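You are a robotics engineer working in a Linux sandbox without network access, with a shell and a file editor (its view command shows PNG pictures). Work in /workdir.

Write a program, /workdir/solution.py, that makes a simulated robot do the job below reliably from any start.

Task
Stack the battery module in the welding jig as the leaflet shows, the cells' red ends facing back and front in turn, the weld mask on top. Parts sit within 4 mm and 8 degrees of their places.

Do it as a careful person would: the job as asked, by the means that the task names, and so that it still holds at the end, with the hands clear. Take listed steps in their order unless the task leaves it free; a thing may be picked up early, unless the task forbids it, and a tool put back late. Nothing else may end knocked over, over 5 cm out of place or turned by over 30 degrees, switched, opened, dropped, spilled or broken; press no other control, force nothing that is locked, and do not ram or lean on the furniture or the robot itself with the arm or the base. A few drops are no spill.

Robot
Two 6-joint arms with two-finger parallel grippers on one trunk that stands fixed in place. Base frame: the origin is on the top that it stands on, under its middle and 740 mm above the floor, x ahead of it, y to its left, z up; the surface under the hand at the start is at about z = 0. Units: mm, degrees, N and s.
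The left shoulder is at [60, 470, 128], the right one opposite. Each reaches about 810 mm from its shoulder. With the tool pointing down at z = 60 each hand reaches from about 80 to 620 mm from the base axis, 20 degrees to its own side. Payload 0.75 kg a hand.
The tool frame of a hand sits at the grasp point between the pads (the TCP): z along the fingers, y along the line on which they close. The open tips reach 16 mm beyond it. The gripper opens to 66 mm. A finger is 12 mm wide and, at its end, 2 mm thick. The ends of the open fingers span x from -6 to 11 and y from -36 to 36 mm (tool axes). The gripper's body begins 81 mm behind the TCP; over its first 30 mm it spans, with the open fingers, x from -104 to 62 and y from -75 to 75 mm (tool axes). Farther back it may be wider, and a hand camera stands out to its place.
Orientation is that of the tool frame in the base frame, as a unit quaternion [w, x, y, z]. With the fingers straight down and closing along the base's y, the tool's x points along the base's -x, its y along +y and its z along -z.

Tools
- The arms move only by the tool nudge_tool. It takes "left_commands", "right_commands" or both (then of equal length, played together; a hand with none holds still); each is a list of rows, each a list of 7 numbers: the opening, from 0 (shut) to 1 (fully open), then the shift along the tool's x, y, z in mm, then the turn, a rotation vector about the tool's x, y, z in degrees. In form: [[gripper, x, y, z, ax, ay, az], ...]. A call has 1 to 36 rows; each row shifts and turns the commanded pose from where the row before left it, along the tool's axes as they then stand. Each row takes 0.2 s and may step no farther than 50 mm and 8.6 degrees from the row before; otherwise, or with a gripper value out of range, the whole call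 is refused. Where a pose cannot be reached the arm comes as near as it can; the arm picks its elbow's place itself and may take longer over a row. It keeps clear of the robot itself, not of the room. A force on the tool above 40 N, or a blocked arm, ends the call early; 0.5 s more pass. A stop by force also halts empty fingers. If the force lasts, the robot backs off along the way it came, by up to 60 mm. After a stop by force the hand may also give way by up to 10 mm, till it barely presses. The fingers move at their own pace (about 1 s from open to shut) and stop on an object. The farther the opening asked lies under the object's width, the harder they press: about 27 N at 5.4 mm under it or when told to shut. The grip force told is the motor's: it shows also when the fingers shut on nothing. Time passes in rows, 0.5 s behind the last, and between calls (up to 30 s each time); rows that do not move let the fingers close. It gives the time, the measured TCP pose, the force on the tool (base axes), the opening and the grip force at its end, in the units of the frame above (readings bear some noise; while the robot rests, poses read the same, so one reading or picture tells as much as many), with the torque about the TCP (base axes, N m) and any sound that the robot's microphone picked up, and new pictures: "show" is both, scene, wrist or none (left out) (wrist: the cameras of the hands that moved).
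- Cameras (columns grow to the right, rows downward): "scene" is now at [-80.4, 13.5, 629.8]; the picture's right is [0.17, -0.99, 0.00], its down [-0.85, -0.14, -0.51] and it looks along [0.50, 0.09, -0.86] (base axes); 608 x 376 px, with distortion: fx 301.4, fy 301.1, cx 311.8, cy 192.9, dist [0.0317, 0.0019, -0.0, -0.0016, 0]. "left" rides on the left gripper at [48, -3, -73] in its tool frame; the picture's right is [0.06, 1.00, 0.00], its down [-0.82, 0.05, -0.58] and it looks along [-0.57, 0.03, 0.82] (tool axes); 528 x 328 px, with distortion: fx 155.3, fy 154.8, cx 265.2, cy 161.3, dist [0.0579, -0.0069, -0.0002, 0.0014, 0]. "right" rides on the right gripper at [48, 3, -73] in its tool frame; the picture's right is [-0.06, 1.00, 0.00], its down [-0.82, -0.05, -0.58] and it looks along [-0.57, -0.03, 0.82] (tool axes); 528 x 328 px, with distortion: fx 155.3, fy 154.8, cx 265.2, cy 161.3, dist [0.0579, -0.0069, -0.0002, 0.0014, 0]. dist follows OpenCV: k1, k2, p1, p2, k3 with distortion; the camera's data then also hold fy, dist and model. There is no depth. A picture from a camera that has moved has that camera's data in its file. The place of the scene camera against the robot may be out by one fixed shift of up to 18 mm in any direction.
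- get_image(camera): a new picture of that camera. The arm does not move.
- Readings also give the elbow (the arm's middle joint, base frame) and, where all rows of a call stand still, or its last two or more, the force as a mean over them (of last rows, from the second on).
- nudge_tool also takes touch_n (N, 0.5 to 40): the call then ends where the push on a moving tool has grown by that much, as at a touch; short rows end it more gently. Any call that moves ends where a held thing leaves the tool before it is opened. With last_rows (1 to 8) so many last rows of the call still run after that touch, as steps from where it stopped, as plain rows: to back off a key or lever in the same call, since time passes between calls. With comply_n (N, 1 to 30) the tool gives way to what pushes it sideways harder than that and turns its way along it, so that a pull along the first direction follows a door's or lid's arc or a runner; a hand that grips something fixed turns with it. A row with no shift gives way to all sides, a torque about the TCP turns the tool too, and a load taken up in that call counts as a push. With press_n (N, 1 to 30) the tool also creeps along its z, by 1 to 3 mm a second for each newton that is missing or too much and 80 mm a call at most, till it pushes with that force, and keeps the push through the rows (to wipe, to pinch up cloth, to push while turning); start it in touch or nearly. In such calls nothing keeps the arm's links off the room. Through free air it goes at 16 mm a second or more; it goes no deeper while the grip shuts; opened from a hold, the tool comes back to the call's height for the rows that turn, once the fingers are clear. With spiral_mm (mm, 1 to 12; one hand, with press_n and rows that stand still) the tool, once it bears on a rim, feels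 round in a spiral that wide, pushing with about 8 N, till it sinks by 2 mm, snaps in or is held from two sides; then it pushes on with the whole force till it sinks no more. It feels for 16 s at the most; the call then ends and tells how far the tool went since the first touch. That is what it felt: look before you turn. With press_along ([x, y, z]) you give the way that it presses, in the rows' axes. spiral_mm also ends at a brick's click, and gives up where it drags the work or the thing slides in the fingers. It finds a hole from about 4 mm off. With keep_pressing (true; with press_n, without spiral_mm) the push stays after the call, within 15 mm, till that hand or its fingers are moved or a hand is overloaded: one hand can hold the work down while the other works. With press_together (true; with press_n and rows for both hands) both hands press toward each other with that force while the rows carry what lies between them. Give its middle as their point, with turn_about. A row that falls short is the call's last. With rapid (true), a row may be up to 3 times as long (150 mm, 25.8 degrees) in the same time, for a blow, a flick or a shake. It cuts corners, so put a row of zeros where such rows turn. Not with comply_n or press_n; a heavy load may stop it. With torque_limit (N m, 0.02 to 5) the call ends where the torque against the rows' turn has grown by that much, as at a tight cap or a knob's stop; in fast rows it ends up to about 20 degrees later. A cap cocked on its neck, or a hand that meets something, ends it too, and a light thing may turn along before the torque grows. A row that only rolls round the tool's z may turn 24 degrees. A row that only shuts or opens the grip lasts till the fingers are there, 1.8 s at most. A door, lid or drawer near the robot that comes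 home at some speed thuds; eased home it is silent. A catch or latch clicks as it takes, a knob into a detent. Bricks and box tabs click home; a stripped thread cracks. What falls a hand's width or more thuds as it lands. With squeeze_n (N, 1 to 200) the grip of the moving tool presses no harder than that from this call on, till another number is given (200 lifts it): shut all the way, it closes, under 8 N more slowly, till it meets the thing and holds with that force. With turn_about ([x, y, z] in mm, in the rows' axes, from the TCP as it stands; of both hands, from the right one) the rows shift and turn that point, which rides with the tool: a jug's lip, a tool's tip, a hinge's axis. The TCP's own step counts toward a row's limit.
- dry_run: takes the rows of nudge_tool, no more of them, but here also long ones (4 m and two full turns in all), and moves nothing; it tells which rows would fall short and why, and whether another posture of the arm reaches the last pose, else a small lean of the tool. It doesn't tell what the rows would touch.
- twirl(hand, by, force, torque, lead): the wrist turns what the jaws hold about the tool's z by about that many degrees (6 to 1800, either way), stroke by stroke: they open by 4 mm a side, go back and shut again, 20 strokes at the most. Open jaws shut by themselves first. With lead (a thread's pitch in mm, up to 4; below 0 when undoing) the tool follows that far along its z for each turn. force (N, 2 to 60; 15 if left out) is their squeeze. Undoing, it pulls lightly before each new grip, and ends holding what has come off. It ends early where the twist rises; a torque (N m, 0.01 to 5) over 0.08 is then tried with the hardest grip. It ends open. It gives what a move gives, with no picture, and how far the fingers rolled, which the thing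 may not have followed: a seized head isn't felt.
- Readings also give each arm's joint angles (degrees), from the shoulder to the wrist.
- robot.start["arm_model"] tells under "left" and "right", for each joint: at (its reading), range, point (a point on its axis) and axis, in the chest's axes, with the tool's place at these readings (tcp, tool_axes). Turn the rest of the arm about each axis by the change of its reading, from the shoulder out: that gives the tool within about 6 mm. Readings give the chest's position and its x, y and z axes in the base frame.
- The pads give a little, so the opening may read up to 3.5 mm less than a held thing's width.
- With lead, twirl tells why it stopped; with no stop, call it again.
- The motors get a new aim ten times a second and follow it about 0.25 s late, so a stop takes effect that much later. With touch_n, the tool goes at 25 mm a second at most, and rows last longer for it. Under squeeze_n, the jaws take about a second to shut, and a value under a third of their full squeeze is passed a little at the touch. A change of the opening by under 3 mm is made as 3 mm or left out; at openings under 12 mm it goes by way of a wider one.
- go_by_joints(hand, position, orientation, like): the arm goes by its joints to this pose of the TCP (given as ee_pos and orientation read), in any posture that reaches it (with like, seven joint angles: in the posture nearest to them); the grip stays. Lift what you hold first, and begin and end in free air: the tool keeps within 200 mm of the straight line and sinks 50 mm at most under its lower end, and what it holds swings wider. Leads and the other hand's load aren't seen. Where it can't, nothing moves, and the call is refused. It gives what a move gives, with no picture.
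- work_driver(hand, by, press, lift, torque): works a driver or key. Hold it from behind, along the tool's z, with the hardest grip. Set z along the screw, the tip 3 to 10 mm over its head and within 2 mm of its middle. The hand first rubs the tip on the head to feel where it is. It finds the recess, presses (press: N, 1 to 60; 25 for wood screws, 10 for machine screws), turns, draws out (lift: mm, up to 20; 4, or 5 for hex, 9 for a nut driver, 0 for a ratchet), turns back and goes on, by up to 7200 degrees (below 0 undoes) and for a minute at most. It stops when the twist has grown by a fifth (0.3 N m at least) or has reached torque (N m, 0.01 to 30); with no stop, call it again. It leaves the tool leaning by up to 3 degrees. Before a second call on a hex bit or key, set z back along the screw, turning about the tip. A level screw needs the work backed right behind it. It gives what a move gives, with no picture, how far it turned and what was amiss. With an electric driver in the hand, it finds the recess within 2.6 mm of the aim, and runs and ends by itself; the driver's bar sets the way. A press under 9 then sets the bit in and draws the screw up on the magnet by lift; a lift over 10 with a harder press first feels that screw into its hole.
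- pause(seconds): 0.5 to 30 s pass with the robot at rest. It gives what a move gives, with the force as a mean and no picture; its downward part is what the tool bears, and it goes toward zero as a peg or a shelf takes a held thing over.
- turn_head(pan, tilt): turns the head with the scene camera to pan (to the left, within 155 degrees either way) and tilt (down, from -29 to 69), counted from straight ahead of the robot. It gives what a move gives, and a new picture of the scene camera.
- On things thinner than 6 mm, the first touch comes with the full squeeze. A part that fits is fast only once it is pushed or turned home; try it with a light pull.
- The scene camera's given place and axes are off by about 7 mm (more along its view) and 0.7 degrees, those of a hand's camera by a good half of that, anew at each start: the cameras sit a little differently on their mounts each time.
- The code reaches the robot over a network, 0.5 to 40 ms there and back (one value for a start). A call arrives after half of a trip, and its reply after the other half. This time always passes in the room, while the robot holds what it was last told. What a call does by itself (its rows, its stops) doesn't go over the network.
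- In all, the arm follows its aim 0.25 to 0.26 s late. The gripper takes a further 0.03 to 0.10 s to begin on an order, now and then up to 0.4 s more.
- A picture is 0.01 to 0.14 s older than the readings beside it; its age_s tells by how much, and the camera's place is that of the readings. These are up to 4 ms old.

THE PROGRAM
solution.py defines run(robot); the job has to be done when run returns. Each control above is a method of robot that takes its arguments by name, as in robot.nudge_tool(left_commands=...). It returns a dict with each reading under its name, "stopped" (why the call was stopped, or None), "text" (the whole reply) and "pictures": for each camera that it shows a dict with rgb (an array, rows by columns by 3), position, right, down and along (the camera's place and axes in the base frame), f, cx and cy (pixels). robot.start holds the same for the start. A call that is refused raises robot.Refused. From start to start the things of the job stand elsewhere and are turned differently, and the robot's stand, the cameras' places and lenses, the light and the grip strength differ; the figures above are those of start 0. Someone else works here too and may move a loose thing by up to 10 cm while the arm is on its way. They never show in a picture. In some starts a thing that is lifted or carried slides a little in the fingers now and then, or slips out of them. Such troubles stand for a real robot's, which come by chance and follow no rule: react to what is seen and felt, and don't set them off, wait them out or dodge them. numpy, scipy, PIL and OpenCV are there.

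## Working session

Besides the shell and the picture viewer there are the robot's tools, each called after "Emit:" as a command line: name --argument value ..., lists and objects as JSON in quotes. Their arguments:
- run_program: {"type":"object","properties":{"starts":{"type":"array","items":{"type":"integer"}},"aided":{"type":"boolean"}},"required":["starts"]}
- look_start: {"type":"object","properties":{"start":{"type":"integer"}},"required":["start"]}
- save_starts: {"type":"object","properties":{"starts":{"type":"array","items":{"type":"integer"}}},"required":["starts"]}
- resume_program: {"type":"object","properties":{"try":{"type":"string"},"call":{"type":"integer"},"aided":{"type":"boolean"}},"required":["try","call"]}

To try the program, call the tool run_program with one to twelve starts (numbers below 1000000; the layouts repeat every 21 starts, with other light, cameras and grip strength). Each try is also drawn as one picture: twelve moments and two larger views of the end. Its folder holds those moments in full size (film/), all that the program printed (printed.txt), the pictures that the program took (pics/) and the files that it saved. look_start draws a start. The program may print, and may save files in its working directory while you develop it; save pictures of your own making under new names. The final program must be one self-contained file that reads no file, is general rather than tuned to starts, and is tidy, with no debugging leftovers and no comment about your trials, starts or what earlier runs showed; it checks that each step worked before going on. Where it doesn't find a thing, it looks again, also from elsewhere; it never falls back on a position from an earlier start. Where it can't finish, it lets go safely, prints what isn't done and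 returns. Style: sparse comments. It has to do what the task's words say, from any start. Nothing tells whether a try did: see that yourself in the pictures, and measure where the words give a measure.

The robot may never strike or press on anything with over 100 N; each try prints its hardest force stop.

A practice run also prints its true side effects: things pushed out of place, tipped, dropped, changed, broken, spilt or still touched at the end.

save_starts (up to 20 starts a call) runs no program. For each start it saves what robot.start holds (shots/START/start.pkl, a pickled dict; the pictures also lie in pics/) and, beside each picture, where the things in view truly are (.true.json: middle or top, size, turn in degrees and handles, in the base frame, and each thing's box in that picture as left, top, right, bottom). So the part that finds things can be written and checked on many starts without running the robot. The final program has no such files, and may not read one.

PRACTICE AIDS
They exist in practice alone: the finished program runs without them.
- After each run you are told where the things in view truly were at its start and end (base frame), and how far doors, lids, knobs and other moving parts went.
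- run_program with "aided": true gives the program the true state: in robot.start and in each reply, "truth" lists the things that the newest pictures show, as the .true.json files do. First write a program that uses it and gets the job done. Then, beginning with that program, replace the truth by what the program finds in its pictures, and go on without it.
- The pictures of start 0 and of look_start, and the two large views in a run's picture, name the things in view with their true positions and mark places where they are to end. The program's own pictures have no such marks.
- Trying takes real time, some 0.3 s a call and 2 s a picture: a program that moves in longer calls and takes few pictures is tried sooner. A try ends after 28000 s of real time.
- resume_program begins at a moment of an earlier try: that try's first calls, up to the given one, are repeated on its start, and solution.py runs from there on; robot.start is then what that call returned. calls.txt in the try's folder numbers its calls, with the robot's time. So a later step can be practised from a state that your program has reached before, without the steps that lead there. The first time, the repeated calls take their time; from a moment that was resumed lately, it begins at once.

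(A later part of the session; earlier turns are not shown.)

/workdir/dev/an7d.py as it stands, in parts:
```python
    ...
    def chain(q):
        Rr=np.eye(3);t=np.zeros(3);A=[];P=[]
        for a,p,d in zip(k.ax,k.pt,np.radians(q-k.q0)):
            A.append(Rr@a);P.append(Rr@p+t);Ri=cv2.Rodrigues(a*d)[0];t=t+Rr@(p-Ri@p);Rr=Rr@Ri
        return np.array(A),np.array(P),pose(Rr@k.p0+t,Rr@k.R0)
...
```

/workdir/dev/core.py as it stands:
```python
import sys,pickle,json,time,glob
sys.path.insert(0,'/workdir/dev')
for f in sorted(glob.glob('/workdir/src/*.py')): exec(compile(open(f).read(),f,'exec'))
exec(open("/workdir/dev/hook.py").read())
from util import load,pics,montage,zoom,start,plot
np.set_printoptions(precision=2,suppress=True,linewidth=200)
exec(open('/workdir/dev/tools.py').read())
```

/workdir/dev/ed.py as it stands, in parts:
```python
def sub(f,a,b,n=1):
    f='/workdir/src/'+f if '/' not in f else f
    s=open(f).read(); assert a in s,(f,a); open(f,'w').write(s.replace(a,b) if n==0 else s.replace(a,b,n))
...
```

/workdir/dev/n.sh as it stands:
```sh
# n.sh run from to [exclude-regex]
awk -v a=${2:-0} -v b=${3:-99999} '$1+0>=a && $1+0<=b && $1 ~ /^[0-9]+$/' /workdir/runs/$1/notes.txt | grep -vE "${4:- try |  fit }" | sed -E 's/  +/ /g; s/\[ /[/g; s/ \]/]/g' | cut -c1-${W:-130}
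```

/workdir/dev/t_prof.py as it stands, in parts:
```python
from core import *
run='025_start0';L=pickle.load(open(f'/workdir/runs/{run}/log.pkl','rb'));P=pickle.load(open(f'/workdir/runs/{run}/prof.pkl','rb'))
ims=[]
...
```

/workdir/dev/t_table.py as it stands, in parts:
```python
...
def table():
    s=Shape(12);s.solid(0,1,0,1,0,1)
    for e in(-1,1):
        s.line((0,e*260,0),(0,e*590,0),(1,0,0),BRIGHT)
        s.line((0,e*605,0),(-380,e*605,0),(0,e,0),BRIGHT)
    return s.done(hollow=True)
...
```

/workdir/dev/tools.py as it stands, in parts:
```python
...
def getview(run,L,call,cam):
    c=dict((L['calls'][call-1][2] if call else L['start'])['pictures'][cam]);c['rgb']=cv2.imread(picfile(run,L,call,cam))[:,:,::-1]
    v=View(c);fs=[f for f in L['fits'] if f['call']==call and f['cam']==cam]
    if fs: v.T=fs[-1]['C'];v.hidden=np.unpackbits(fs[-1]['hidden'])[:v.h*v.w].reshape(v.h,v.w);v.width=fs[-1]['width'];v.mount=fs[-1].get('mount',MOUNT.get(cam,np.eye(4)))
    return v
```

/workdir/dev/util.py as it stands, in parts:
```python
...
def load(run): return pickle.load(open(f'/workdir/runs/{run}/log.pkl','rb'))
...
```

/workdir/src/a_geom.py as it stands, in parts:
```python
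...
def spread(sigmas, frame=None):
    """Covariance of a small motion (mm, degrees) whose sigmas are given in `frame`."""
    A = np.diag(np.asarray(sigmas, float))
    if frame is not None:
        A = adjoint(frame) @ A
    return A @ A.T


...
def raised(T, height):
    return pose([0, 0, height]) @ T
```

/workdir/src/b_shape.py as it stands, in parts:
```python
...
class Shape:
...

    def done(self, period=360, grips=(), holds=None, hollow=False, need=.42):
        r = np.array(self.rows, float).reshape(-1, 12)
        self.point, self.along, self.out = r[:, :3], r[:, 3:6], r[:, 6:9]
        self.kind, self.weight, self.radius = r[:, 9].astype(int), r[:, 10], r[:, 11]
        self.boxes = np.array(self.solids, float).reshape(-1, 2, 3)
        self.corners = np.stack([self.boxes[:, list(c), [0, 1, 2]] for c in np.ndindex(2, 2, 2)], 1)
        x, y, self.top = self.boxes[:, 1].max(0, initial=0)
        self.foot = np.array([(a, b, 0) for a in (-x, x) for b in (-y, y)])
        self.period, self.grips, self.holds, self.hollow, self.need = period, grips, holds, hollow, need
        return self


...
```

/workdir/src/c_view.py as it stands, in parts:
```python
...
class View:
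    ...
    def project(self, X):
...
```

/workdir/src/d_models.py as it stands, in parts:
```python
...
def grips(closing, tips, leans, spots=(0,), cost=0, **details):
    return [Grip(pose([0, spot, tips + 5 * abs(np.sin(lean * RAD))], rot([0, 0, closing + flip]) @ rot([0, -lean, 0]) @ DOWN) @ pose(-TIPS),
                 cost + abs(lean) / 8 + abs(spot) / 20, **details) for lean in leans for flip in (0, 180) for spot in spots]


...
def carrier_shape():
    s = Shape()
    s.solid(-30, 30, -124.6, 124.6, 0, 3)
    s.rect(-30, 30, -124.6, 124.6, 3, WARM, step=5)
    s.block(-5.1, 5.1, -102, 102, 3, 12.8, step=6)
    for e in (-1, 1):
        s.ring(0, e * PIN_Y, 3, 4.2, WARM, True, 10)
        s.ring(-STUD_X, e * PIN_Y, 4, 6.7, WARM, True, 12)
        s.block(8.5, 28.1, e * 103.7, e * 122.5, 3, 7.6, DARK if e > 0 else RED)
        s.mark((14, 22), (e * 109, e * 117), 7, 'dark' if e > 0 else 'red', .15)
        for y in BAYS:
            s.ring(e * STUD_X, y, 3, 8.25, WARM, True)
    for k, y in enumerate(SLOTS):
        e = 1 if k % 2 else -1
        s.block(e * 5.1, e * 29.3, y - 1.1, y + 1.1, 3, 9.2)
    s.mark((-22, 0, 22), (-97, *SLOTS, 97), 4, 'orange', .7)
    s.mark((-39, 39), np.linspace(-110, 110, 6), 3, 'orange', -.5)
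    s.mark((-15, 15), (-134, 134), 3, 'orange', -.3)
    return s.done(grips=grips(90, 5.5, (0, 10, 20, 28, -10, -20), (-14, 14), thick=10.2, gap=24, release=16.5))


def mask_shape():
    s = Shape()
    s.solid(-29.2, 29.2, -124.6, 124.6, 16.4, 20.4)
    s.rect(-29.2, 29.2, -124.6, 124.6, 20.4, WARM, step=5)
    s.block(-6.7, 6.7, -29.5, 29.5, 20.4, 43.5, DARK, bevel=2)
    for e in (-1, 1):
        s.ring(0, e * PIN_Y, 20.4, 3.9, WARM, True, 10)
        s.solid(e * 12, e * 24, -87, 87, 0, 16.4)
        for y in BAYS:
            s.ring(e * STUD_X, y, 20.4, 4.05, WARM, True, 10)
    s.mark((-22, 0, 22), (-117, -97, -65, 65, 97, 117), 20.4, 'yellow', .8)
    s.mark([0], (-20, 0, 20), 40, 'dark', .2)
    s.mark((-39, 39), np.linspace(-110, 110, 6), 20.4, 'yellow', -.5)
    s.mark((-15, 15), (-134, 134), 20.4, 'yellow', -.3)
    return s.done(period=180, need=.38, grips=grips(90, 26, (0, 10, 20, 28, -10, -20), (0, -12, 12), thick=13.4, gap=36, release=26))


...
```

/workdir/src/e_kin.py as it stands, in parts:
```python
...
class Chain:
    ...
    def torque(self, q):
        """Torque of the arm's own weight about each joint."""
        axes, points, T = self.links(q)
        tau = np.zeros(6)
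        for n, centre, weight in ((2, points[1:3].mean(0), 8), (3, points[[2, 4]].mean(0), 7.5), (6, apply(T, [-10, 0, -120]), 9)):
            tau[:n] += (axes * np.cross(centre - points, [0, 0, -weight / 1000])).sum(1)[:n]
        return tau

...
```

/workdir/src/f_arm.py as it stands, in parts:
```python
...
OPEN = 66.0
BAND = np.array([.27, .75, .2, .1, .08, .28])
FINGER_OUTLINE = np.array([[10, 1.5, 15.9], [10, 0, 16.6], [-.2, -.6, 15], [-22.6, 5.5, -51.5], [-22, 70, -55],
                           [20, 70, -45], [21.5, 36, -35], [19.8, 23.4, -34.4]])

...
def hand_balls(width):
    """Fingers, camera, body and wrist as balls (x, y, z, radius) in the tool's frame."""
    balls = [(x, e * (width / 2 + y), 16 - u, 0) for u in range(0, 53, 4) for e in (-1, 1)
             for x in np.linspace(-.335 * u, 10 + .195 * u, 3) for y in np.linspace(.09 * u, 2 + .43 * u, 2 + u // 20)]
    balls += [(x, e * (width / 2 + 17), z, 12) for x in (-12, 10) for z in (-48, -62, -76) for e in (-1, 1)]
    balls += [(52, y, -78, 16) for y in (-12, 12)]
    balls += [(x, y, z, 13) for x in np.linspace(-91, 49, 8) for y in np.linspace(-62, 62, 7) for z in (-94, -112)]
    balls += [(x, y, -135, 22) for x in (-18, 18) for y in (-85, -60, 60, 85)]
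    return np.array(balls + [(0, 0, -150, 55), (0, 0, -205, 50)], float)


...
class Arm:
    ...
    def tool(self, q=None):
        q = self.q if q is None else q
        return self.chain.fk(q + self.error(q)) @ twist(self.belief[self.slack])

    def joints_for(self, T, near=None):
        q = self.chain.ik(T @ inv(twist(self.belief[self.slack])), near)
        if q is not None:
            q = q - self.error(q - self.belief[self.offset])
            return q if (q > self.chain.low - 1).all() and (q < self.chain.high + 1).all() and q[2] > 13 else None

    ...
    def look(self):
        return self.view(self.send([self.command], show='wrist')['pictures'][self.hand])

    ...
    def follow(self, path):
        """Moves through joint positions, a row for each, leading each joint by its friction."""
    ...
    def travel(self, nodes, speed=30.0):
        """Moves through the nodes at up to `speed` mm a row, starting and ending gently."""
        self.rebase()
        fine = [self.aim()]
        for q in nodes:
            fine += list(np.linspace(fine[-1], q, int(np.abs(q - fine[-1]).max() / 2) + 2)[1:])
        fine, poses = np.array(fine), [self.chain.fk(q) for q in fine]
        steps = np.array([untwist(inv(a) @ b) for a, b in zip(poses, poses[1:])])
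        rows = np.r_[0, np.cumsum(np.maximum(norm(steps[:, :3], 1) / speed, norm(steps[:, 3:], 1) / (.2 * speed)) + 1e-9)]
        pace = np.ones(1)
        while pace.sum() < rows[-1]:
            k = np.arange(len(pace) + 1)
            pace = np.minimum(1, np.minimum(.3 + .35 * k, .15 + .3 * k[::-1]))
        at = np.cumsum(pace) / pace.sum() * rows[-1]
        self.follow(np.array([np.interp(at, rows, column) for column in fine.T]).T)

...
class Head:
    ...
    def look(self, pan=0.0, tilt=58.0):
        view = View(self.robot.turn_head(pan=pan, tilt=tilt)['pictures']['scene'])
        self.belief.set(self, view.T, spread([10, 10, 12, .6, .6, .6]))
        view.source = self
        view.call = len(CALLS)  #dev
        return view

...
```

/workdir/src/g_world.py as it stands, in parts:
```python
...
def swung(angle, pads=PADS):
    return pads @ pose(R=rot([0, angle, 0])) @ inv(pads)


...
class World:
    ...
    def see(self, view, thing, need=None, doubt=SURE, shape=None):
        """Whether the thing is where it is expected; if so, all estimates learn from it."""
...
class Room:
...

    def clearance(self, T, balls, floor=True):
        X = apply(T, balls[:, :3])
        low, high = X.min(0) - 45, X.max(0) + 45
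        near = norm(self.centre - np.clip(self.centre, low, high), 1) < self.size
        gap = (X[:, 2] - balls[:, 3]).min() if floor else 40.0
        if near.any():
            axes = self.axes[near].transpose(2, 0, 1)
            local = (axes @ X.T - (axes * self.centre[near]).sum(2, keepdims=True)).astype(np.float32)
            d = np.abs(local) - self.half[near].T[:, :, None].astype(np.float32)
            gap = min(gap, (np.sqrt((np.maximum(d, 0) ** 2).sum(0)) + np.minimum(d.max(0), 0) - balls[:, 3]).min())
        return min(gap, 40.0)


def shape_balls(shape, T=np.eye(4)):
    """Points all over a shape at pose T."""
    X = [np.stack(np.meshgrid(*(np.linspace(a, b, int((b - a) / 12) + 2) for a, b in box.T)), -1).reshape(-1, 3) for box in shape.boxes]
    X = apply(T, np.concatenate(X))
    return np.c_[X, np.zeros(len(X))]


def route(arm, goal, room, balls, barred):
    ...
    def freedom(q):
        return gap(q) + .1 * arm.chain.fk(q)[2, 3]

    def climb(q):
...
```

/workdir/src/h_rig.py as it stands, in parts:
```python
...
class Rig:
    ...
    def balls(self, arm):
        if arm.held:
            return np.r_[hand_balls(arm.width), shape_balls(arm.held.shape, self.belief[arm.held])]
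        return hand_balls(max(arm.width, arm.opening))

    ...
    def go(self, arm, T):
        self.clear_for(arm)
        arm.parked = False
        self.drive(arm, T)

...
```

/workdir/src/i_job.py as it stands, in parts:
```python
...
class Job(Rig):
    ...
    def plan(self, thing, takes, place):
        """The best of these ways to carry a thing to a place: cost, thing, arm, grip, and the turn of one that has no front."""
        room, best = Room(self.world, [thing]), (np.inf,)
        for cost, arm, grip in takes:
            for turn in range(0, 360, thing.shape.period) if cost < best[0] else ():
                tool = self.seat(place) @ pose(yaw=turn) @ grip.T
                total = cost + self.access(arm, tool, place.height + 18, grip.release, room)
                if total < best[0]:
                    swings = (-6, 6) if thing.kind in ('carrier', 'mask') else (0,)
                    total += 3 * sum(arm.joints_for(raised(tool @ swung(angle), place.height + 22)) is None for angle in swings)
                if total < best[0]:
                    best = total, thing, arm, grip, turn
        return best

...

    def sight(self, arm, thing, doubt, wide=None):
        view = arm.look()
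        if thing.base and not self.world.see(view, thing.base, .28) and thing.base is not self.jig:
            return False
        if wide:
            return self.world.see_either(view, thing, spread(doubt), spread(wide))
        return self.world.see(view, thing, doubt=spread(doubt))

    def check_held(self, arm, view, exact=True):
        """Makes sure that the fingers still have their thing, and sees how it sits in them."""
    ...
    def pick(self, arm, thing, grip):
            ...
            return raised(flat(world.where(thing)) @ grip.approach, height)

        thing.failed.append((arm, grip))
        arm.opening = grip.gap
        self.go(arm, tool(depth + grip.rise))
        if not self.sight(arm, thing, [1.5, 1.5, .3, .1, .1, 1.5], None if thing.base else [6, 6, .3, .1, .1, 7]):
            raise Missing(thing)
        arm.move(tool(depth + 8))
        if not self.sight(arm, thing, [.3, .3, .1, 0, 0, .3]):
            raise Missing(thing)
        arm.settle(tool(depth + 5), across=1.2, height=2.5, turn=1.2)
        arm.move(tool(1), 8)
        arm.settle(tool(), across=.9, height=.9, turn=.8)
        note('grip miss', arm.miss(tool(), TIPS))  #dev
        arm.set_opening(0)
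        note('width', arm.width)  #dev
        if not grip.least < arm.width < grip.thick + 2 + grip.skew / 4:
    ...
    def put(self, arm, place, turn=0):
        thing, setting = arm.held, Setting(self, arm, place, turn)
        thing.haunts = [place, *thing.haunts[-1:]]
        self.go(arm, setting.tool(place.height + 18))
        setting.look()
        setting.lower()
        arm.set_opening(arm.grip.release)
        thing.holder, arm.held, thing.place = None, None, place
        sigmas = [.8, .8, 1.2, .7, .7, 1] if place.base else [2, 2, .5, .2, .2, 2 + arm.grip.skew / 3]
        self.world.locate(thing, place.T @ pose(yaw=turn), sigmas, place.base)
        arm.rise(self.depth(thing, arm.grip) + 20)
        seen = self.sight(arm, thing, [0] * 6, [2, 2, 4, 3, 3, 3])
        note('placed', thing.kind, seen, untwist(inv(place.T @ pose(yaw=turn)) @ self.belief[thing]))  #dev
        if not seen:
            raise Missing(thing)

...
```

View /workdir/pics/a.png

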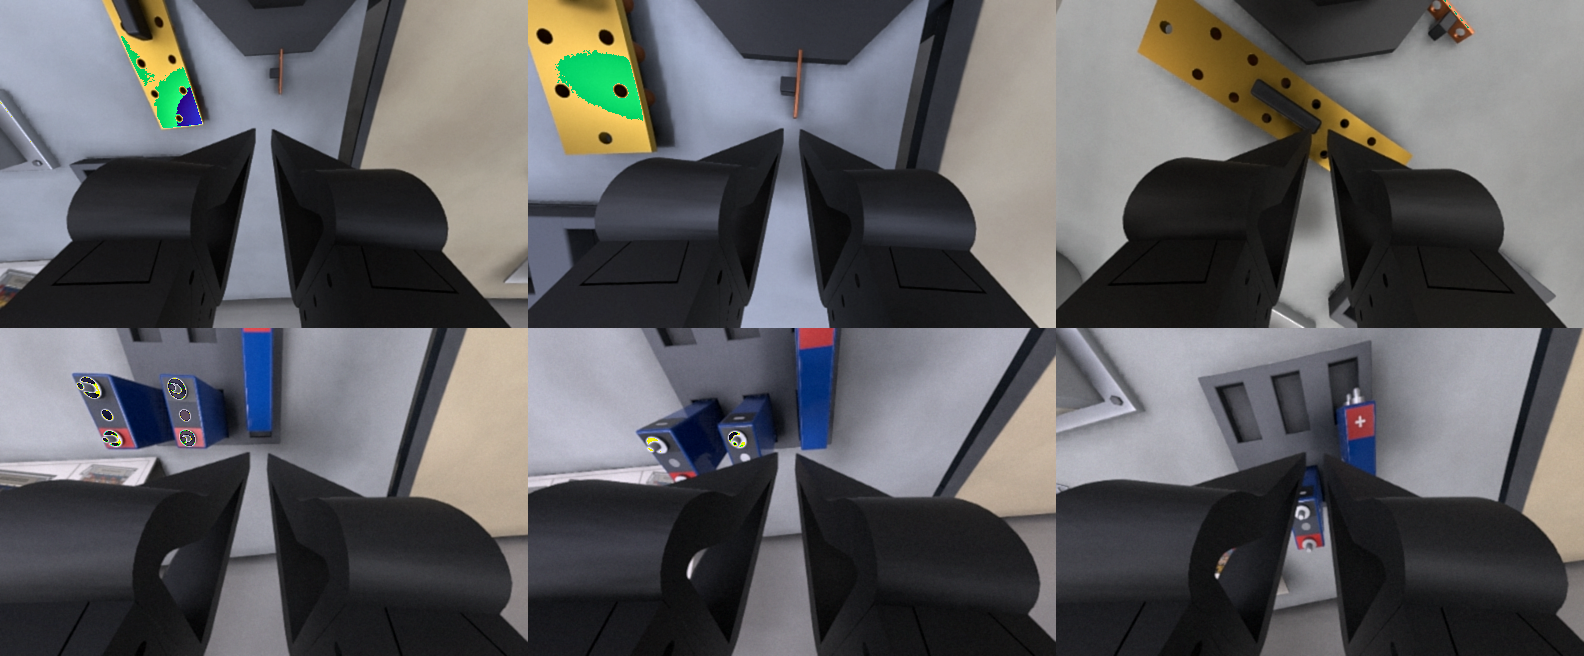

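```bash
cd /workdir; cat src/c_view.py; sed -n 73,116p src/e_kin.py; grep -n "^def " src/a_geom.py; grep -n "def flat" -A4 src/a_geom.py
```

```text
# ---------------------------------------------------------------- pictures

class View:
    """One picture; T is the camera's pose as far as it is known."""

    def __init__(self, pic):
        self.f = np.array([pic['f'], pic.get('fy', pic['f'])])
        self.c = np.array([pic['cx'], pic['cy']])
        self.dist = np.array(pic.get('dist', [0] * 5), float)
        self.T = pose(pic['position'], rigid(np.array([pic['right'], pic['down'], pic['along']]).T))
        rgb = np.asarray(pic['rgb'], np.float32)
        self.h, self.w = rgb.shape[:2]
        self.hidden, self.mount, self.width = np.zeros((self.h, self.w), np.uint8), np.eye(4), 0.0
        px = rgb[::3, ::3].reshape(-1, 3)
        level = px.mean(1)
        grey = px[(level > np.percentile(level, 55)) & (level < 240) & (np.ptp(px, axis=1) < .3 * level)]
        self.rgb = rgb * (160 / np.maximum(np.median(grey if len(grey) > 50 else px, axis=0), 20)).astype(np.float32)
        smooth = cv2.GaussianBlur(self.rgb, (0, 0), .6)
        self.gx = cv2.Scharr(smooth, -1, 1, 0) / 32
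        self.gy = cv2.Scharr(smooth, -1, 0, 1) / 32
        self.tints = None

    def project(self, X):
        z = np.maximum(X[..., 2], 1e-3)
        x, y = np.clip(X[..., 0] / z, -2.4, 2.4), np.clip(X[..., 1] / z, -2.4, 2.4)
        k1, k2, p1, p2, k3 = self.dist
        r = x * x + y * y
        s = np.minimum(r, 5.0)
        g = 1 + s * (k1 + s * (k2 + s * k3))
        return np.stack([x * g + 2 * p1 * x * y + p2 * (r + 2 * x * x),
                         y * g + p1 * (r + 2 * y * y) + 2 * p2 * x * y], -1) * self.f + self.c

    def pixels(self, X):
        return self.project(apply(inv(self.T), X))

    def rays(self, uv):
        uv = np.asarray(uv, float).reshape(-1, 2)
        d = np.c_[(uv - self.c) / self.f, np.ones(len(uv))]
        for _ in range(12):
            d[:, :2] += .85 * (uv - self.project(d)) / self.f
        return d @ self.T[:3, :3].T

    def on_level(self, uv, z):
        d = self.rays(uv)
        return self.T[:3, 3] + d * ((z - self.T[2, 3]) / np.minimum(d[:, 2], -1e-3))[:, None]

    def between_fingers(self, C):
        X = apply(self.mount, C)
        return (np.abs(X[:, 1]) < self.width / 2 + .9) & (X[:, 2] < 8)

    def inside(self, uv, in_front=False):
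        u, v = uv[..., 0], uv[..., 1]
        ok = (u > 3) & (v > 3) & (u < self.w - 4) & (v < self.h - 4)
        return ok & (in_front | (self.hidden[np.where(ok, v + .5, 0).astype(int), np.where(ok, u + .5, 0).astype(int)] == 0))

    @staticmethod
    def sample(image, uv):
        m = np.ascontiguousarray(uv.reshape(len(uv), -1, 2), np.float32)
        out = cv2.remap(image, m, None, cv2.INTER_LINEAR, borderMode=cv2.BORDER_REPLICATE)
        return out.reshape(uv.shape[:-1] + image.shape[2:])

    def tint(self, name):
        """How much each pixel shows of a tint, from 0 to 1."""
        if self.tints is None:
            r, g, b = cv2.split(cv2.GaussianBlur(self.rgb, (0, 0), .6))
            grey, green = (r + g + b) / 3, (g - b) / (np.abs(r - b) + 3)
            warm = ramp((r - b) / (r + 25), .17, .33)
            level = cv2.medianBlur(np.clip(grey, 0, 255).astype(np.uint8), 11).astype(np.float32)
            rough = cv2.GaussianBlur(np.abs(grey - level) / (level + 30), (0, 0), 1.2)
            calm = max(np.percentile(rough, 30), .004)
            self.tints = {
                'blue': ramp((b - r) / (b + 25), .12, .3), 'yellow': warm * ramp(green, .52, .64),
                'orange': warm * ramp(green, .62, .52) * ramp(green, .06, .18), 'red': warm * ramp(green, .24, .1),
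                'dark': ramp(np.maximum(r, b), 115, 80), 'busy': ramp(rough, 2.5 * calm, 2.5 * calm + .025)}
        return self.tints[name]


class Edges:
    """The edge samples of a shape that a view shows when the shape has pose T in the camera's frame."""

    def __init__(self, view, shape, T, others=(), idx=None):
        self.view = view
        eye = inv(T)[:3, 3]
        sight = eye - shape.point
        side = np.cross(shape.along, sight)
        side /= norm(side, 1)[:, None] + 1e-9
        side *= np.sign((side * shape.out).sum(1) + 1e-6 * shape.radius + 1e-9)[:, None]
        crease = ((shape.out * sight > 0).sum(1) > 1) & (np.abs(shape.out).sum(1) > 1.9)
        out = np.where(crease[:, None], shape.out * .71, side)
        X = shape.point + (out - shape.out) * np.abs(shape.radius)[:, None]
        C = apply(T, X)
        uv = view.project(C)
        if idx is None:
            idx = np.flatnonzero((C[:, 2] > 8) & view.inside(uv, view.between_fingers(C)))
            if not shape.hollow:
                idx = idx[~blocked(eye, (X + .9 * shape.out * shape.radius[:, None])[idx], shape.boxes)]
            for other, To in others:
                back = inv(To)
                idx = idx[~blocked(back[:3, 3], apply(back, C[idx]), other.boxes, .3)]
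        X, C, uv, out = X[idx], C[idx], uv[idx], out[idx]
        D = np.stack([(view.project(C + .05 * T[:3, i]) - uv) / .05 for i in range(3)], -1)
        t = np.einsum('nij,nj->ni', D, shape.along[idx])
        stretch = norm(t, 1) + 1e-9
        n = np.c_[t[:, 1], -t[:, 0]] / stretch[:, None]
        n *= np.where(np.einsum('ni,nij,nj->n', n, D, out) < 0, -1, 1)[:, None]
        self.kind = np.where(crease[idx], ANY, shape.kind[idx])
        self.weight = shape.weight[idx] * np.minimum(1, stretch * shape.step / 2.5) * np.where(crease[idx], .4, 1)
        self.J2 = np.concatenate([D, np.cross(X[:, None], D) * RAD], 2)
        self.J = np.einsum('ni,nij->nj', n, self.J2)
        self.idx, self.X, self.uv, self.n = idx, X, uv, n

    def response(self, uv, keep=slice(None)):
        """Strength of the expected edge at uv (samples by places by 2)."""
        n, kind = self.n[keep].astype(np.float32), self.kind[keep]
        gx, gy = View.sample(self.view.gx, uv), View.sample(self.view.gy, uv)
        nx, ny = n[:, 0, None, None], n[:, 1, None, None]
        across, beside = gx * nx + gy * ny, gx * ny - gy * nx
        w = CHANNEL[kind][:, None]
        free = (kind == ANY)[:, None]
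        a = np.where(free, np.sqrt((across ** 2).mean(2)), -(across * w).sum(2))
        b = np.where(free, np.sqrt((beside ** 2).mean(2)), np.abs((beside * w).sum(2)))
        return np.maximum(a, 0), b

    def match(self, reach):
        """Offset along each normal to the likeliest edge, and how sure it is."""
        s = np.arange(-np.ceil(reach.max() + 1), np.ceil(reach.max() + 1) + .1, .5)
        a, b = self.response(self.uv[:, None] + s[None, :, None] * self.n[:, None])
        a = cv2.GaussianBlur(a.astype(np.float32), (5, 1), .8)
        mid = a[:, 1:-1]
        good = np.maximum(mid - .8 * b[:, 1:-1] - 1, 0)
        sure = good / (good + 4) * ((mid > a[:, :-2]) & (mid >= a[:, 2:]))
        k = (sure * np.exp(-2 * (s[1:-1] / reach[:, None]) ** 2)).argmax(1)
        i = np.arange(len(k))
        lo, top, hi = a[i, k], a[i, k + 1], a[i, k + 2]
        d = s[k + 1] + .25 * np.clip((hi - lo) / np.maximum(2 * top - lo - hi, 1e-6), -1, 1)
        return d, sure[i, k] * (np.abs(d) < reach)


def seeds(view, shape, guess, prior, others=(), count=4):
    """The best poses on a grid over the prior, with their scores."""
    e = Edges(view, shape, guess, others)
    if len(e.uv) < 8:
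        return []
    keep = np.unique(np.linspace(0, len(e.uv) - 1, 220).astype(int))
    L = np.linalg.cholesky(prior + 1e-8 * np.eye(6))
    _, sv, V = np.linalg.svd((e.J2[keep] @ L).reshape(-1, 6) / np.sqrt(len(keep)), full_matrices=False)
    pitch = 1.3
    while np.prod(2 * np.floor(2.8 * sv / pitch) + 1) > 8000:
        pitch *= 1.1
    axes = [np.arange(-m, m + 1) * pitch / s for m, s in zip(np.floor(2.8 * sv / pitch), np.maximum(sv, 1e-6))]
    grid = np.stack(np.meshgrid(*axes, indexing='ij'), -1).reshape(-1, 6)
    grid = grid[norm(grid, 1) < 3.3]
    x = grid @ V @ L.T
    shift = np.moveaxis(e.J2[keep] @ x.T, 1, 2).astype(np.float32)
    a, b = e.response(e.uv[keep, None] + shift, keep)
    good = np.maximum(a - .8 * b - 1, 0)
    score = e.weight[keep] @ (good / (good + 4)) / e.weight[keep].sum() - .004 * (grid ** 2).sum(1)
    found = []
    while len(found) < count and score.max() > -1:
        k = score.argmax()
        found.append((score[k], guess @ twist(x[k])))
        score[np.sqrt(((shift - shift[:, k:k + 1]) ** 2).sum(2).mean(0)) < 2.2 * pitch] = -1
    return found


class Fit:
    """Pose T of a shape in the camera's frame, refined on its edges from a guess with covariance `prior`."""

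    def __init__(self, view, shape, guess, prior, others=(), wide=True):
        self.view, self.shape, self.guess, self.others = view, shape, guess, others
        self.prior = prior + 1e-8 * np.eye(6)
        self.T, self.cov, self.score, self.seen = guess, self.prior, 0.0, 0.0
        starts = [T for _, T in seeds(view, shape, guess, prior, others)] if wide else [guess]
        tried = [t for t in map(self.refine, starts) if t]
        if tried:
            _, self.T, self.cov, self.score, self.seen, self.edges, self.offset = max(tried, key=lambda t: t[0])

    def evidence(self):
        return (self.score - .25) * self.seen

    def refine(self, T):
        info = np.linalg.inv(self.prior)
        for reach in (4.0, 3.0, 2.2, 1.8, 1.5, 1.5):
            e = Edges(self.view, self.shape, T, self.others, None if reach in (4.0, 1.8) else idx)
            idx = e.idx
            if len(idx) < 8:
                return None
            d, sure = e.match(np.full(len(idx), reach))
            x0, x = untwist(inv(self.guess) @ T), np.zeros(6)
            for _ in range(3):
                w = e.weight * sure / (1 + ((d - e.J @ x) / (.3 * reach)) ** 2)
                w *= min(1, 150 / (w.sum() + 1e-6)) / .7 ** 2
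                H = e.J.T @ (e.J * w[:, None]) + info
                x = np.linalg.solve(H, e.J.T @ (w * d) - info @ x0)
            T = T @ twist(x)
        r = d - e.J @ x
        seen = e.weight.sum()
        score = (e.weight * sure * np.exp(-.5 * (r / .6) ** 2)).sum() / seen
        return score - .003 * (x0 @ info @ x0), T, np.linalg.inv(H), score, seen, e, np.where(sure > .2, r, np.nan)


def hunt(view, shape, guesses, prior, others=(), merit=lambda fit: fit.score * min(1, fit.seen / 30)):
    """The best fit around any of several guesses."""
    found = sorted((s for T in guesses for s in seeds(view, shape, T, prior, others, 2)), key=lambda s: -s[0])
    fits = [Fit(view, shape, T, prior, others, wide=False) for _, T in found[:8]]
    return max(fits, key=merit, default=None)


def likeness(view, marks, T):
    """How well the colours agree with the marks of a shape at pose T: 1 at best."""
    uv = view.pixels(apply(T, [m[:3] for m in marks]))
    shown = [(m[4], View.sample(view.tint(m[3]), p[None])[0]) for m, p, ok in zip(marks, uv, view.inside(uv)) if ok]
    return sum(w * tint for w, tint in shown) / max(sum(w for w, _ in shown if w > 0), .1)


def sweep(view, marks, area, yaws, free=1, count=1, pitch=3.0):
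    """Poses on the table, in the area (x0, x1, y0, y1), at which the colours agree best with the marks, with their scores."""
    pad = int(max(np.hypot(*m[:2]) for m in marks) / pitch) + 2
    xs, ys = (np.arange(a - pad * pitch, b + (pad + 1) * pitch, pitch) for a, b in (area[:2], area[2:]))
    nx, ny = len(xs) - 2 * pad, len(ys) - 2 * pad
    layers = {}
    for z in {m[2] for m in marks}:
        C = apply(inv(view.T), np.stack(np.meshgrid(xs, ys, [z], indexing='ij'), -1)[:, :, 0])
        uv = view.project(C)
        shown = view.inside(uv) & (C[..., 2] > 10)
        for tint in {m[3] for m in marks if m[2] == z}:
            layers[z, tint] = View.sample(view.tint(tint) * free, uv) * shown
    best, turn = np.full((nx, ny), -9, np.float32), np.zeros((nx, ny))
    for yaw in yaws:
        total = np.zeros((nx, ny), np.float32)
        shifts = np.round(apply(pose(yaw=yaw), [m[:3] for m in marks])[:, :2] / pitch).astype(int) + pad
        for (i, j), (_, _, z, tint, weight) in zip(shifts, marks):
            total += np.float32(weight) * layers[z, tint][i:i + nx, j:j + ny]
        turn[total > best] = yaw
        best = np.maximum(best, total)
    found, r, full = [], int(30 / pitch), sum(m[4] for m in marks if m[4] > 0)
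    for _ in range(count):
        i, j = np.unravel_index(best.argmax(), best.shape)
        found.append((float(best[i, j]) / full, pose([xs[i + pad], ys[j + pad], 0], yaw=turn[i, j])))
        best[max(i - r, 0):i + r + 1, max(j - r, 0):j + r + 1] = -9
    return found

class Belief:
    """One Gaussian estimate of all poses and of the errors of arms and cameras."""

    def __init__(self):
        self.value, self.slot, self.cov = {}, {}, np.zeros((0, 0))

    def __getitem__(self, key):
        return self.value[key]

    def set(self, key, value, cov):
        if key not in self.slot:
            self.slot[key] = slice(len(self.cov), len(self.cov) + 6)
            self.cov = np.pad(self.cov, (0, 6))
        s = self.slot[key]
        self.cov[s], self.cov[:, s] = 0, 0
        self.value[key], self.cov[s, s] = value, cov

    def loosen(self, key, cov):
        s = self.slot[key]
        self.cov[s, s] += cov

    def fade(self, key, keep, cov):
        s = self.slot[key]
        self.value[key] = self.value[key] * keep
        self.cov[s] *= keep
        self.cov[:, s] *= keep
        self.cov[s, s] += (1 - keep ** 2) * cov

    def matrix(self, terms):
        H = np.zeros((6, len(self.cov)))
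        for key, block in terms:
            H[:, self.slot[key]] += block
        return H

    def update(self, H, before, change, after):
        """A fit has moved the quantity H x by `change` and its covariance from `before` to `after`."""
        K = self.cov @ H.T @ np.linalg.inv(before)
        self.cov -= K @ (before - after) @ K.T
        self.cov = (self.cov + self.cov.T) / 2
        dx = K @ change
        for key, s in self.slot.items():
            v = self.value[key]
            self.value[key] = v @ twist(dx[s]) if v.ndim == 2 else v + dx[s]
15:def rot(vec):
19:def rotvec(R):
23:def pose(p=(0, 0, 0), R=None, yaw=0.0):
30:def inv(T):
34:def apply(T, X):
38:def twist(x):
42:def untwist(T):
46:def skew(v):
50:def adjoint(T):
55:def spread(sigmas, frame=None):
63:def yaw_of(T):
67:def wrap(a, period=360):
71:def flat(T, z=None):
75:def tilt_of(T):
79:def norm(v, axis=None):
83:def rigid(R):
88:def ramp(x, a, b):
92:def raised(T, height):
71:def flat(T, z=None):
72-    return pose([T[0, 3], T[1, 3], T[2, 3] if z is None else z], yaw=yaw_of(T))
73-
74-
75-def tilt_of(T):
```

```bash
cd /workdir; for x in 34:661 36:848 37:955 38:709 38:782 38:927; do r=${x%:*}; c=${x#*:}; echo == $x; W=110 bash dev/n.sh 023_start$r $((c-9)) $((c+3)) ' try |jig' | tail -5; done
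```

```text
== 34:661
658 carry link left 7.69 [18. 64.6 125.2 0. 0. 0.] lean 0.00 10 0.00
661 fit 277 link 0.01 59 [0.4 -1.2 0. -0. -0. -0.5] chi 0.21
661 TROUBLE the link is not where it should be
662 carry link left 8.37 [18. 64.6 125.2 0. 0. 0.] lean 0.00 10 0.00
664 fit 278 link 0.58 117 [-0.3 -0. -0.7 0.1 -0. -0.] chi 0.88
== 36:848
844 carry link right 5.61 [18. 0. 125.2 0. 0. 0.] lean 0.00 10 0.00
846 fit 258 link 0.45 91 [-1.3 -0.3 -0.3 -0.1 -0. -0.1] chi 0.90
848 fit 259 link 0.26 83 [0.2 0.2 0.1 -0.1 -0. 0.] chi 0.65
848 TROUBLE the link is not where it should be
850 carry link right 6.98 [18. 0. 125.2 0. 0. 0.] lean 0.00 10 0.00
== 37:955
952 checkpoint 4
952 carry link right 12.85 [100. -20. 0. 0. 0. 0.] lean 20.00 14.80 0.00
955 fit 316 link 0.02 109 [1.3 -0.2 0. -0. -0. 0.] chi 0.74
955 TROUBLE the link is not where it should be
958 leads link 0.19 [303. -34.4]
== 38:709
702 carry link right 6.21 [18. 64.6 125.2 0. 0. 0.] lean 0.00 10 0.00
707 fit 238 link 0.65 111 [0.9 -1.1 -0.6 -0.1 -0.1 -0.] chi 1.11
709 fit 239 link 0.01 100 [0. -0.1 0. 0. -0. -0.] chi 0.15
709 TROUBLE the link is not where it should be
712 carry link right 6.32 [18. 64.6 125.2 0. 0. 0.] lean 10.00 10 0.00
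== 38:782
778 checkpoint 6
778 carry link right 8.71 [18. -64.6 125.2 0. 0. 0.] lean 0.00 10 0.00
780 fit 266 link 0.31 111 [-0.3 -0.7 -0.1 0. -0. 0.2] chi 0.47
782 fit 267 link 0.28 106 [0.1 -0.2 0.3 0.1 0. -0.3] chi 0.78
782 TROUBLE the link is not where it should be
== 38:927
922 carry link right 5.57 [-18. -32.3 125.2 0. 0. 0.] lean 10.00 10 0.00
925 fit 302 link 0.43 94 [0.8 -0.5 -0.1 -0.1 -0. -0.2] chi 0.66
927 fit 303 link 0.29 83 [-0.2 0.1 0.1 -0. -0. 0.1] chi 0.54
927 TROUBLE the link is not where it should be
```

```bash
cd /workdir/dev; python - <<'E'
from core import *
ims=[]
for r,ids in ((34,(277,278)),(36,(259,)),(37,(316,)),(38,(238,239,267,303))):
    run=f'023_start{r}';L=pickle.load(open(f'/workdir/runs/{run}/log.pkl','rb'))
    for i in ids:
        f=L['fits'][i];v=getview(run,L,f['call'],f['cam']);c=v.project(f['T'][:3,3]).astype(int)
        im=np.clip(v.rgb,0,255).astype('uint8');s=3
        im=cv2.resize(im,None,fx=s,fy=s,interpolation=cv2.INTER_CUBIC)
        for u,o in zip(f['uv'][::2],f['offset'][::2]): cv2.circle(im,tuple(np.round((u+.5)*s-.5).astype(int).tolist()),0,(255,0,0) if np.isnan(o) else (0,200,0),-1)
        x0,y0=max(0,c[0]-75)*s,max(0,c[1]-75)*s
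        im=im[y0:y0+450,x0:x0+450].copy();cv2.putText(im,f"{r}/{i} {f['score']:.2f}",(5,20),0,.6,(255,255,0));ims.append(im)
cv2.imwrite('/workdir/pics/a.png',np.vstack([np.hstack(ims[:4]),np.hstack(ims[4:])])[:,:,::-1])
E
```

```text
(no output)
```

View /workdir/pics/a.png

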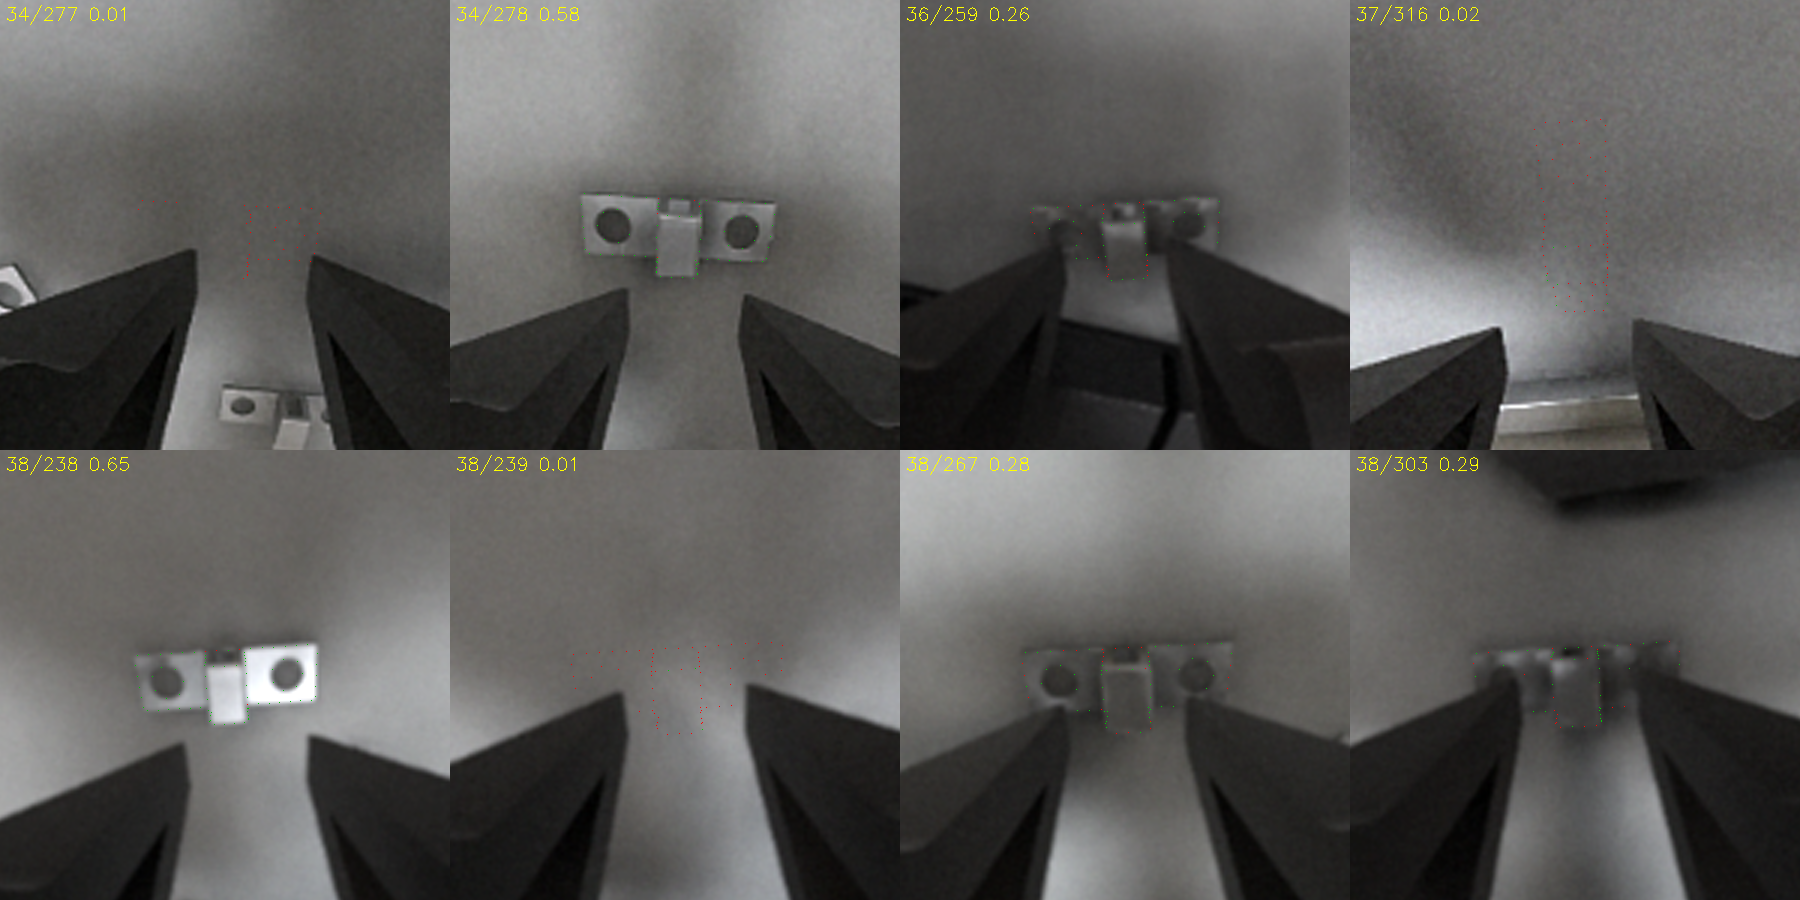

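```bash
cd /workdir; cat dev/ed.py; cp -r src /tmp/src_023; python - <<'E'
import sys; sys.path.insert(0,'dev')
from ed import *
sub('f_arm',"BAND = np.array([.27, .75, .2, .1, .08, .28])\n","BAND = np.array([.27, .75, .2, .1, .08, .28])\nSAG = np.array([0, .18, 0, 0, 0, 0])\n")
sub('f_arm',"        self.follow(np.array([np.interp(at, rows, column) for column in fine.T]).T)",
"        path = np.array([np.interp(at, rows, column) for column in fine.T]).T\n        self.follow([q - SAG * (self.chain.torque(q) - self.chain.torque(fine[0])) for q in path])")
sub('f_arm',"    balls += [(52, y, -78, 16) for y in (-12, 12)]\n","    balls += [(x, y, z, r) for x, z, r in ((52, -78, 16), (-99, -132, 23)) for y in (-12, 12)]\n")
sub('f_arm',"Fingers, camera, body and wrist","Fingers, cameras, body and wrist")
sub('g_world',"        gap = (X[:, 2] - balls[:, 3]).min() if floor else 40.0\n","        gap = (X[:, 2] - balls[:, 3])[floor | (balls[:, 3] > 0)].min(initial=40)\n")
sub('g_world',"        return min(gap, 40.0)\n","        return gap\n")
sub('g_world',"    def clearance(self, T, balls, floor=True):\n",'    def clearance(self, T, balls, floor=True):\n        """The least gap, up to 40; without `floor`, mere points may touch the table."""\n')
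sub('h_rig',"""            return np.r_[hand_balls(arm.width), shape_balls(arm.held.shape, self.belief[arm.held])]
""","""            shape, T = arm.held.shape, self.belief[arm.held]
            return np.concatenate([hand_balls(arm.width), *(shape_balls(shape, swung(angle) @ T) for angle in shape.swings)])
""")
sub('b_shape',"need=.42):","need=.42, swings=(0,)):")
sub('b_shape',"        self.period, self.grips, self.holds, self.hollow, self.need = period, grips, holds, hollow, need\n","        self.period, self.grips, self.holds, self.hollow, self.need, self.swings = period, grips, holds, hollow, need, swings\n")
sub('d_models',"    return s.done(grips=grips(90, 5.5,","    return s.done(swings=(-8, 8), grips=grips(90, 5.5,")
sub('d_models',"    return s.done(period=180, need=.38, grips=grips(90, 26, (0, 10, 20, 28, -10, -20), (0, -12, 12), thick=13.4, gap=36, release=26))",
"    ways = grips(90, 26, (0, 10, 20, 28, -10, -20), (0, -12, 12), thick=13.4, gap=36, release=26)\n    return s.done(period=180, need=.38, swings=(-8, 8), grips=ways)")
sub('i_job',"""                    swings = (-6, 6) if thing.kind in ('carrier', 'mask') else (0,)
                    total += 3 * sum(arm.joints_for(raised(tool @ swung(angle), place.height + 22)) is None for angle in swings)
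""","""                    total += 3 * sum(arm.joints_for(raised(tool @ swung(angle), place.height + 22)) is None for angle in thing.shape.swings)
""")
sub('i_job',"""        self.go(arm, setting.tool(place.height + 18))
        setting.look()
""","""        hovers = (setting.tool(place.height + h) for h in range(22 + 3 * max(thing.shape.swings), 8, -4))
        self.go(arm, next((T for T in hovers if arm.joints_for(raised(T, 4)) is not None), setting.tool(place.height + 10)))
        setting.look()
""")
sub('i_job',"def sight(self, arm, thing, doubt, wide=None):","def sight(self, arm, thing, doubt, wide=None, need=None):")
sub('i_job',"        return self.world.see(view, thing, doubt=spread(doubt))\n\n    def check_held","        return self.world.see(view, thing, need, spread(doubt))\n\n    def check_held")
sub('i_job',"[.3, .3, .1, 0, 0, .3]):","[.3, .3, .1, 0, 0, .3], need=thing.shape.need - .12):")
E
grep -n "floor=False" src/*.py | cut -c1-190
```

```text
def sub(f,a,b,n=1):
    f='/workdir/src/'+f if '/' not in f else f
    s=open(f).read(); assert a in s,(f,a); open(f,'w').write(s.replace(a,b) if n==0 else s.replace(a,b,n))
def cut(f,a,b,new=''):
    f='/workdir/src/'+f if '/' not in f else f
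    s=open(f).read(); i=s.index(a); j=s.index(b,i) if b else len(s); open(f,'w').write(s[:i]+new+s[j:])
src/h_rig.py:16:        return q[2] > 136 or self.body.clearance(arm.chain.fk(q), WIDE_HAND, floor=False) < 35
src/h_rig.py:163:            if Room(self.world).clearance(pose([*point, 10]), np.zeros((1, 4)), floor=False) > 0:
src/i_job.py:138:            gap = room.clearance(raised(tool, height), balls, floor=False)
src/i_job.py:190:            yield from itertools.islice((Place(None, T) for T in poses if room.clearance(T, balls, floor=False) >= margin), 80)Traceback (most recent call last):
  File "<stdin>", line 3, in <module>
  File "/workdir/dev/ed.py", line 3, in sub
    s=open(f).read(); assert a in s,(f,a); open(f,'w').write(s.replace(a,b) if n==0 else s.replace(a,b,n))
      ~~~~^^^
FileNotFoundError: [Errno 2] No such file or directory: '/workdir/src/f_arm'
```

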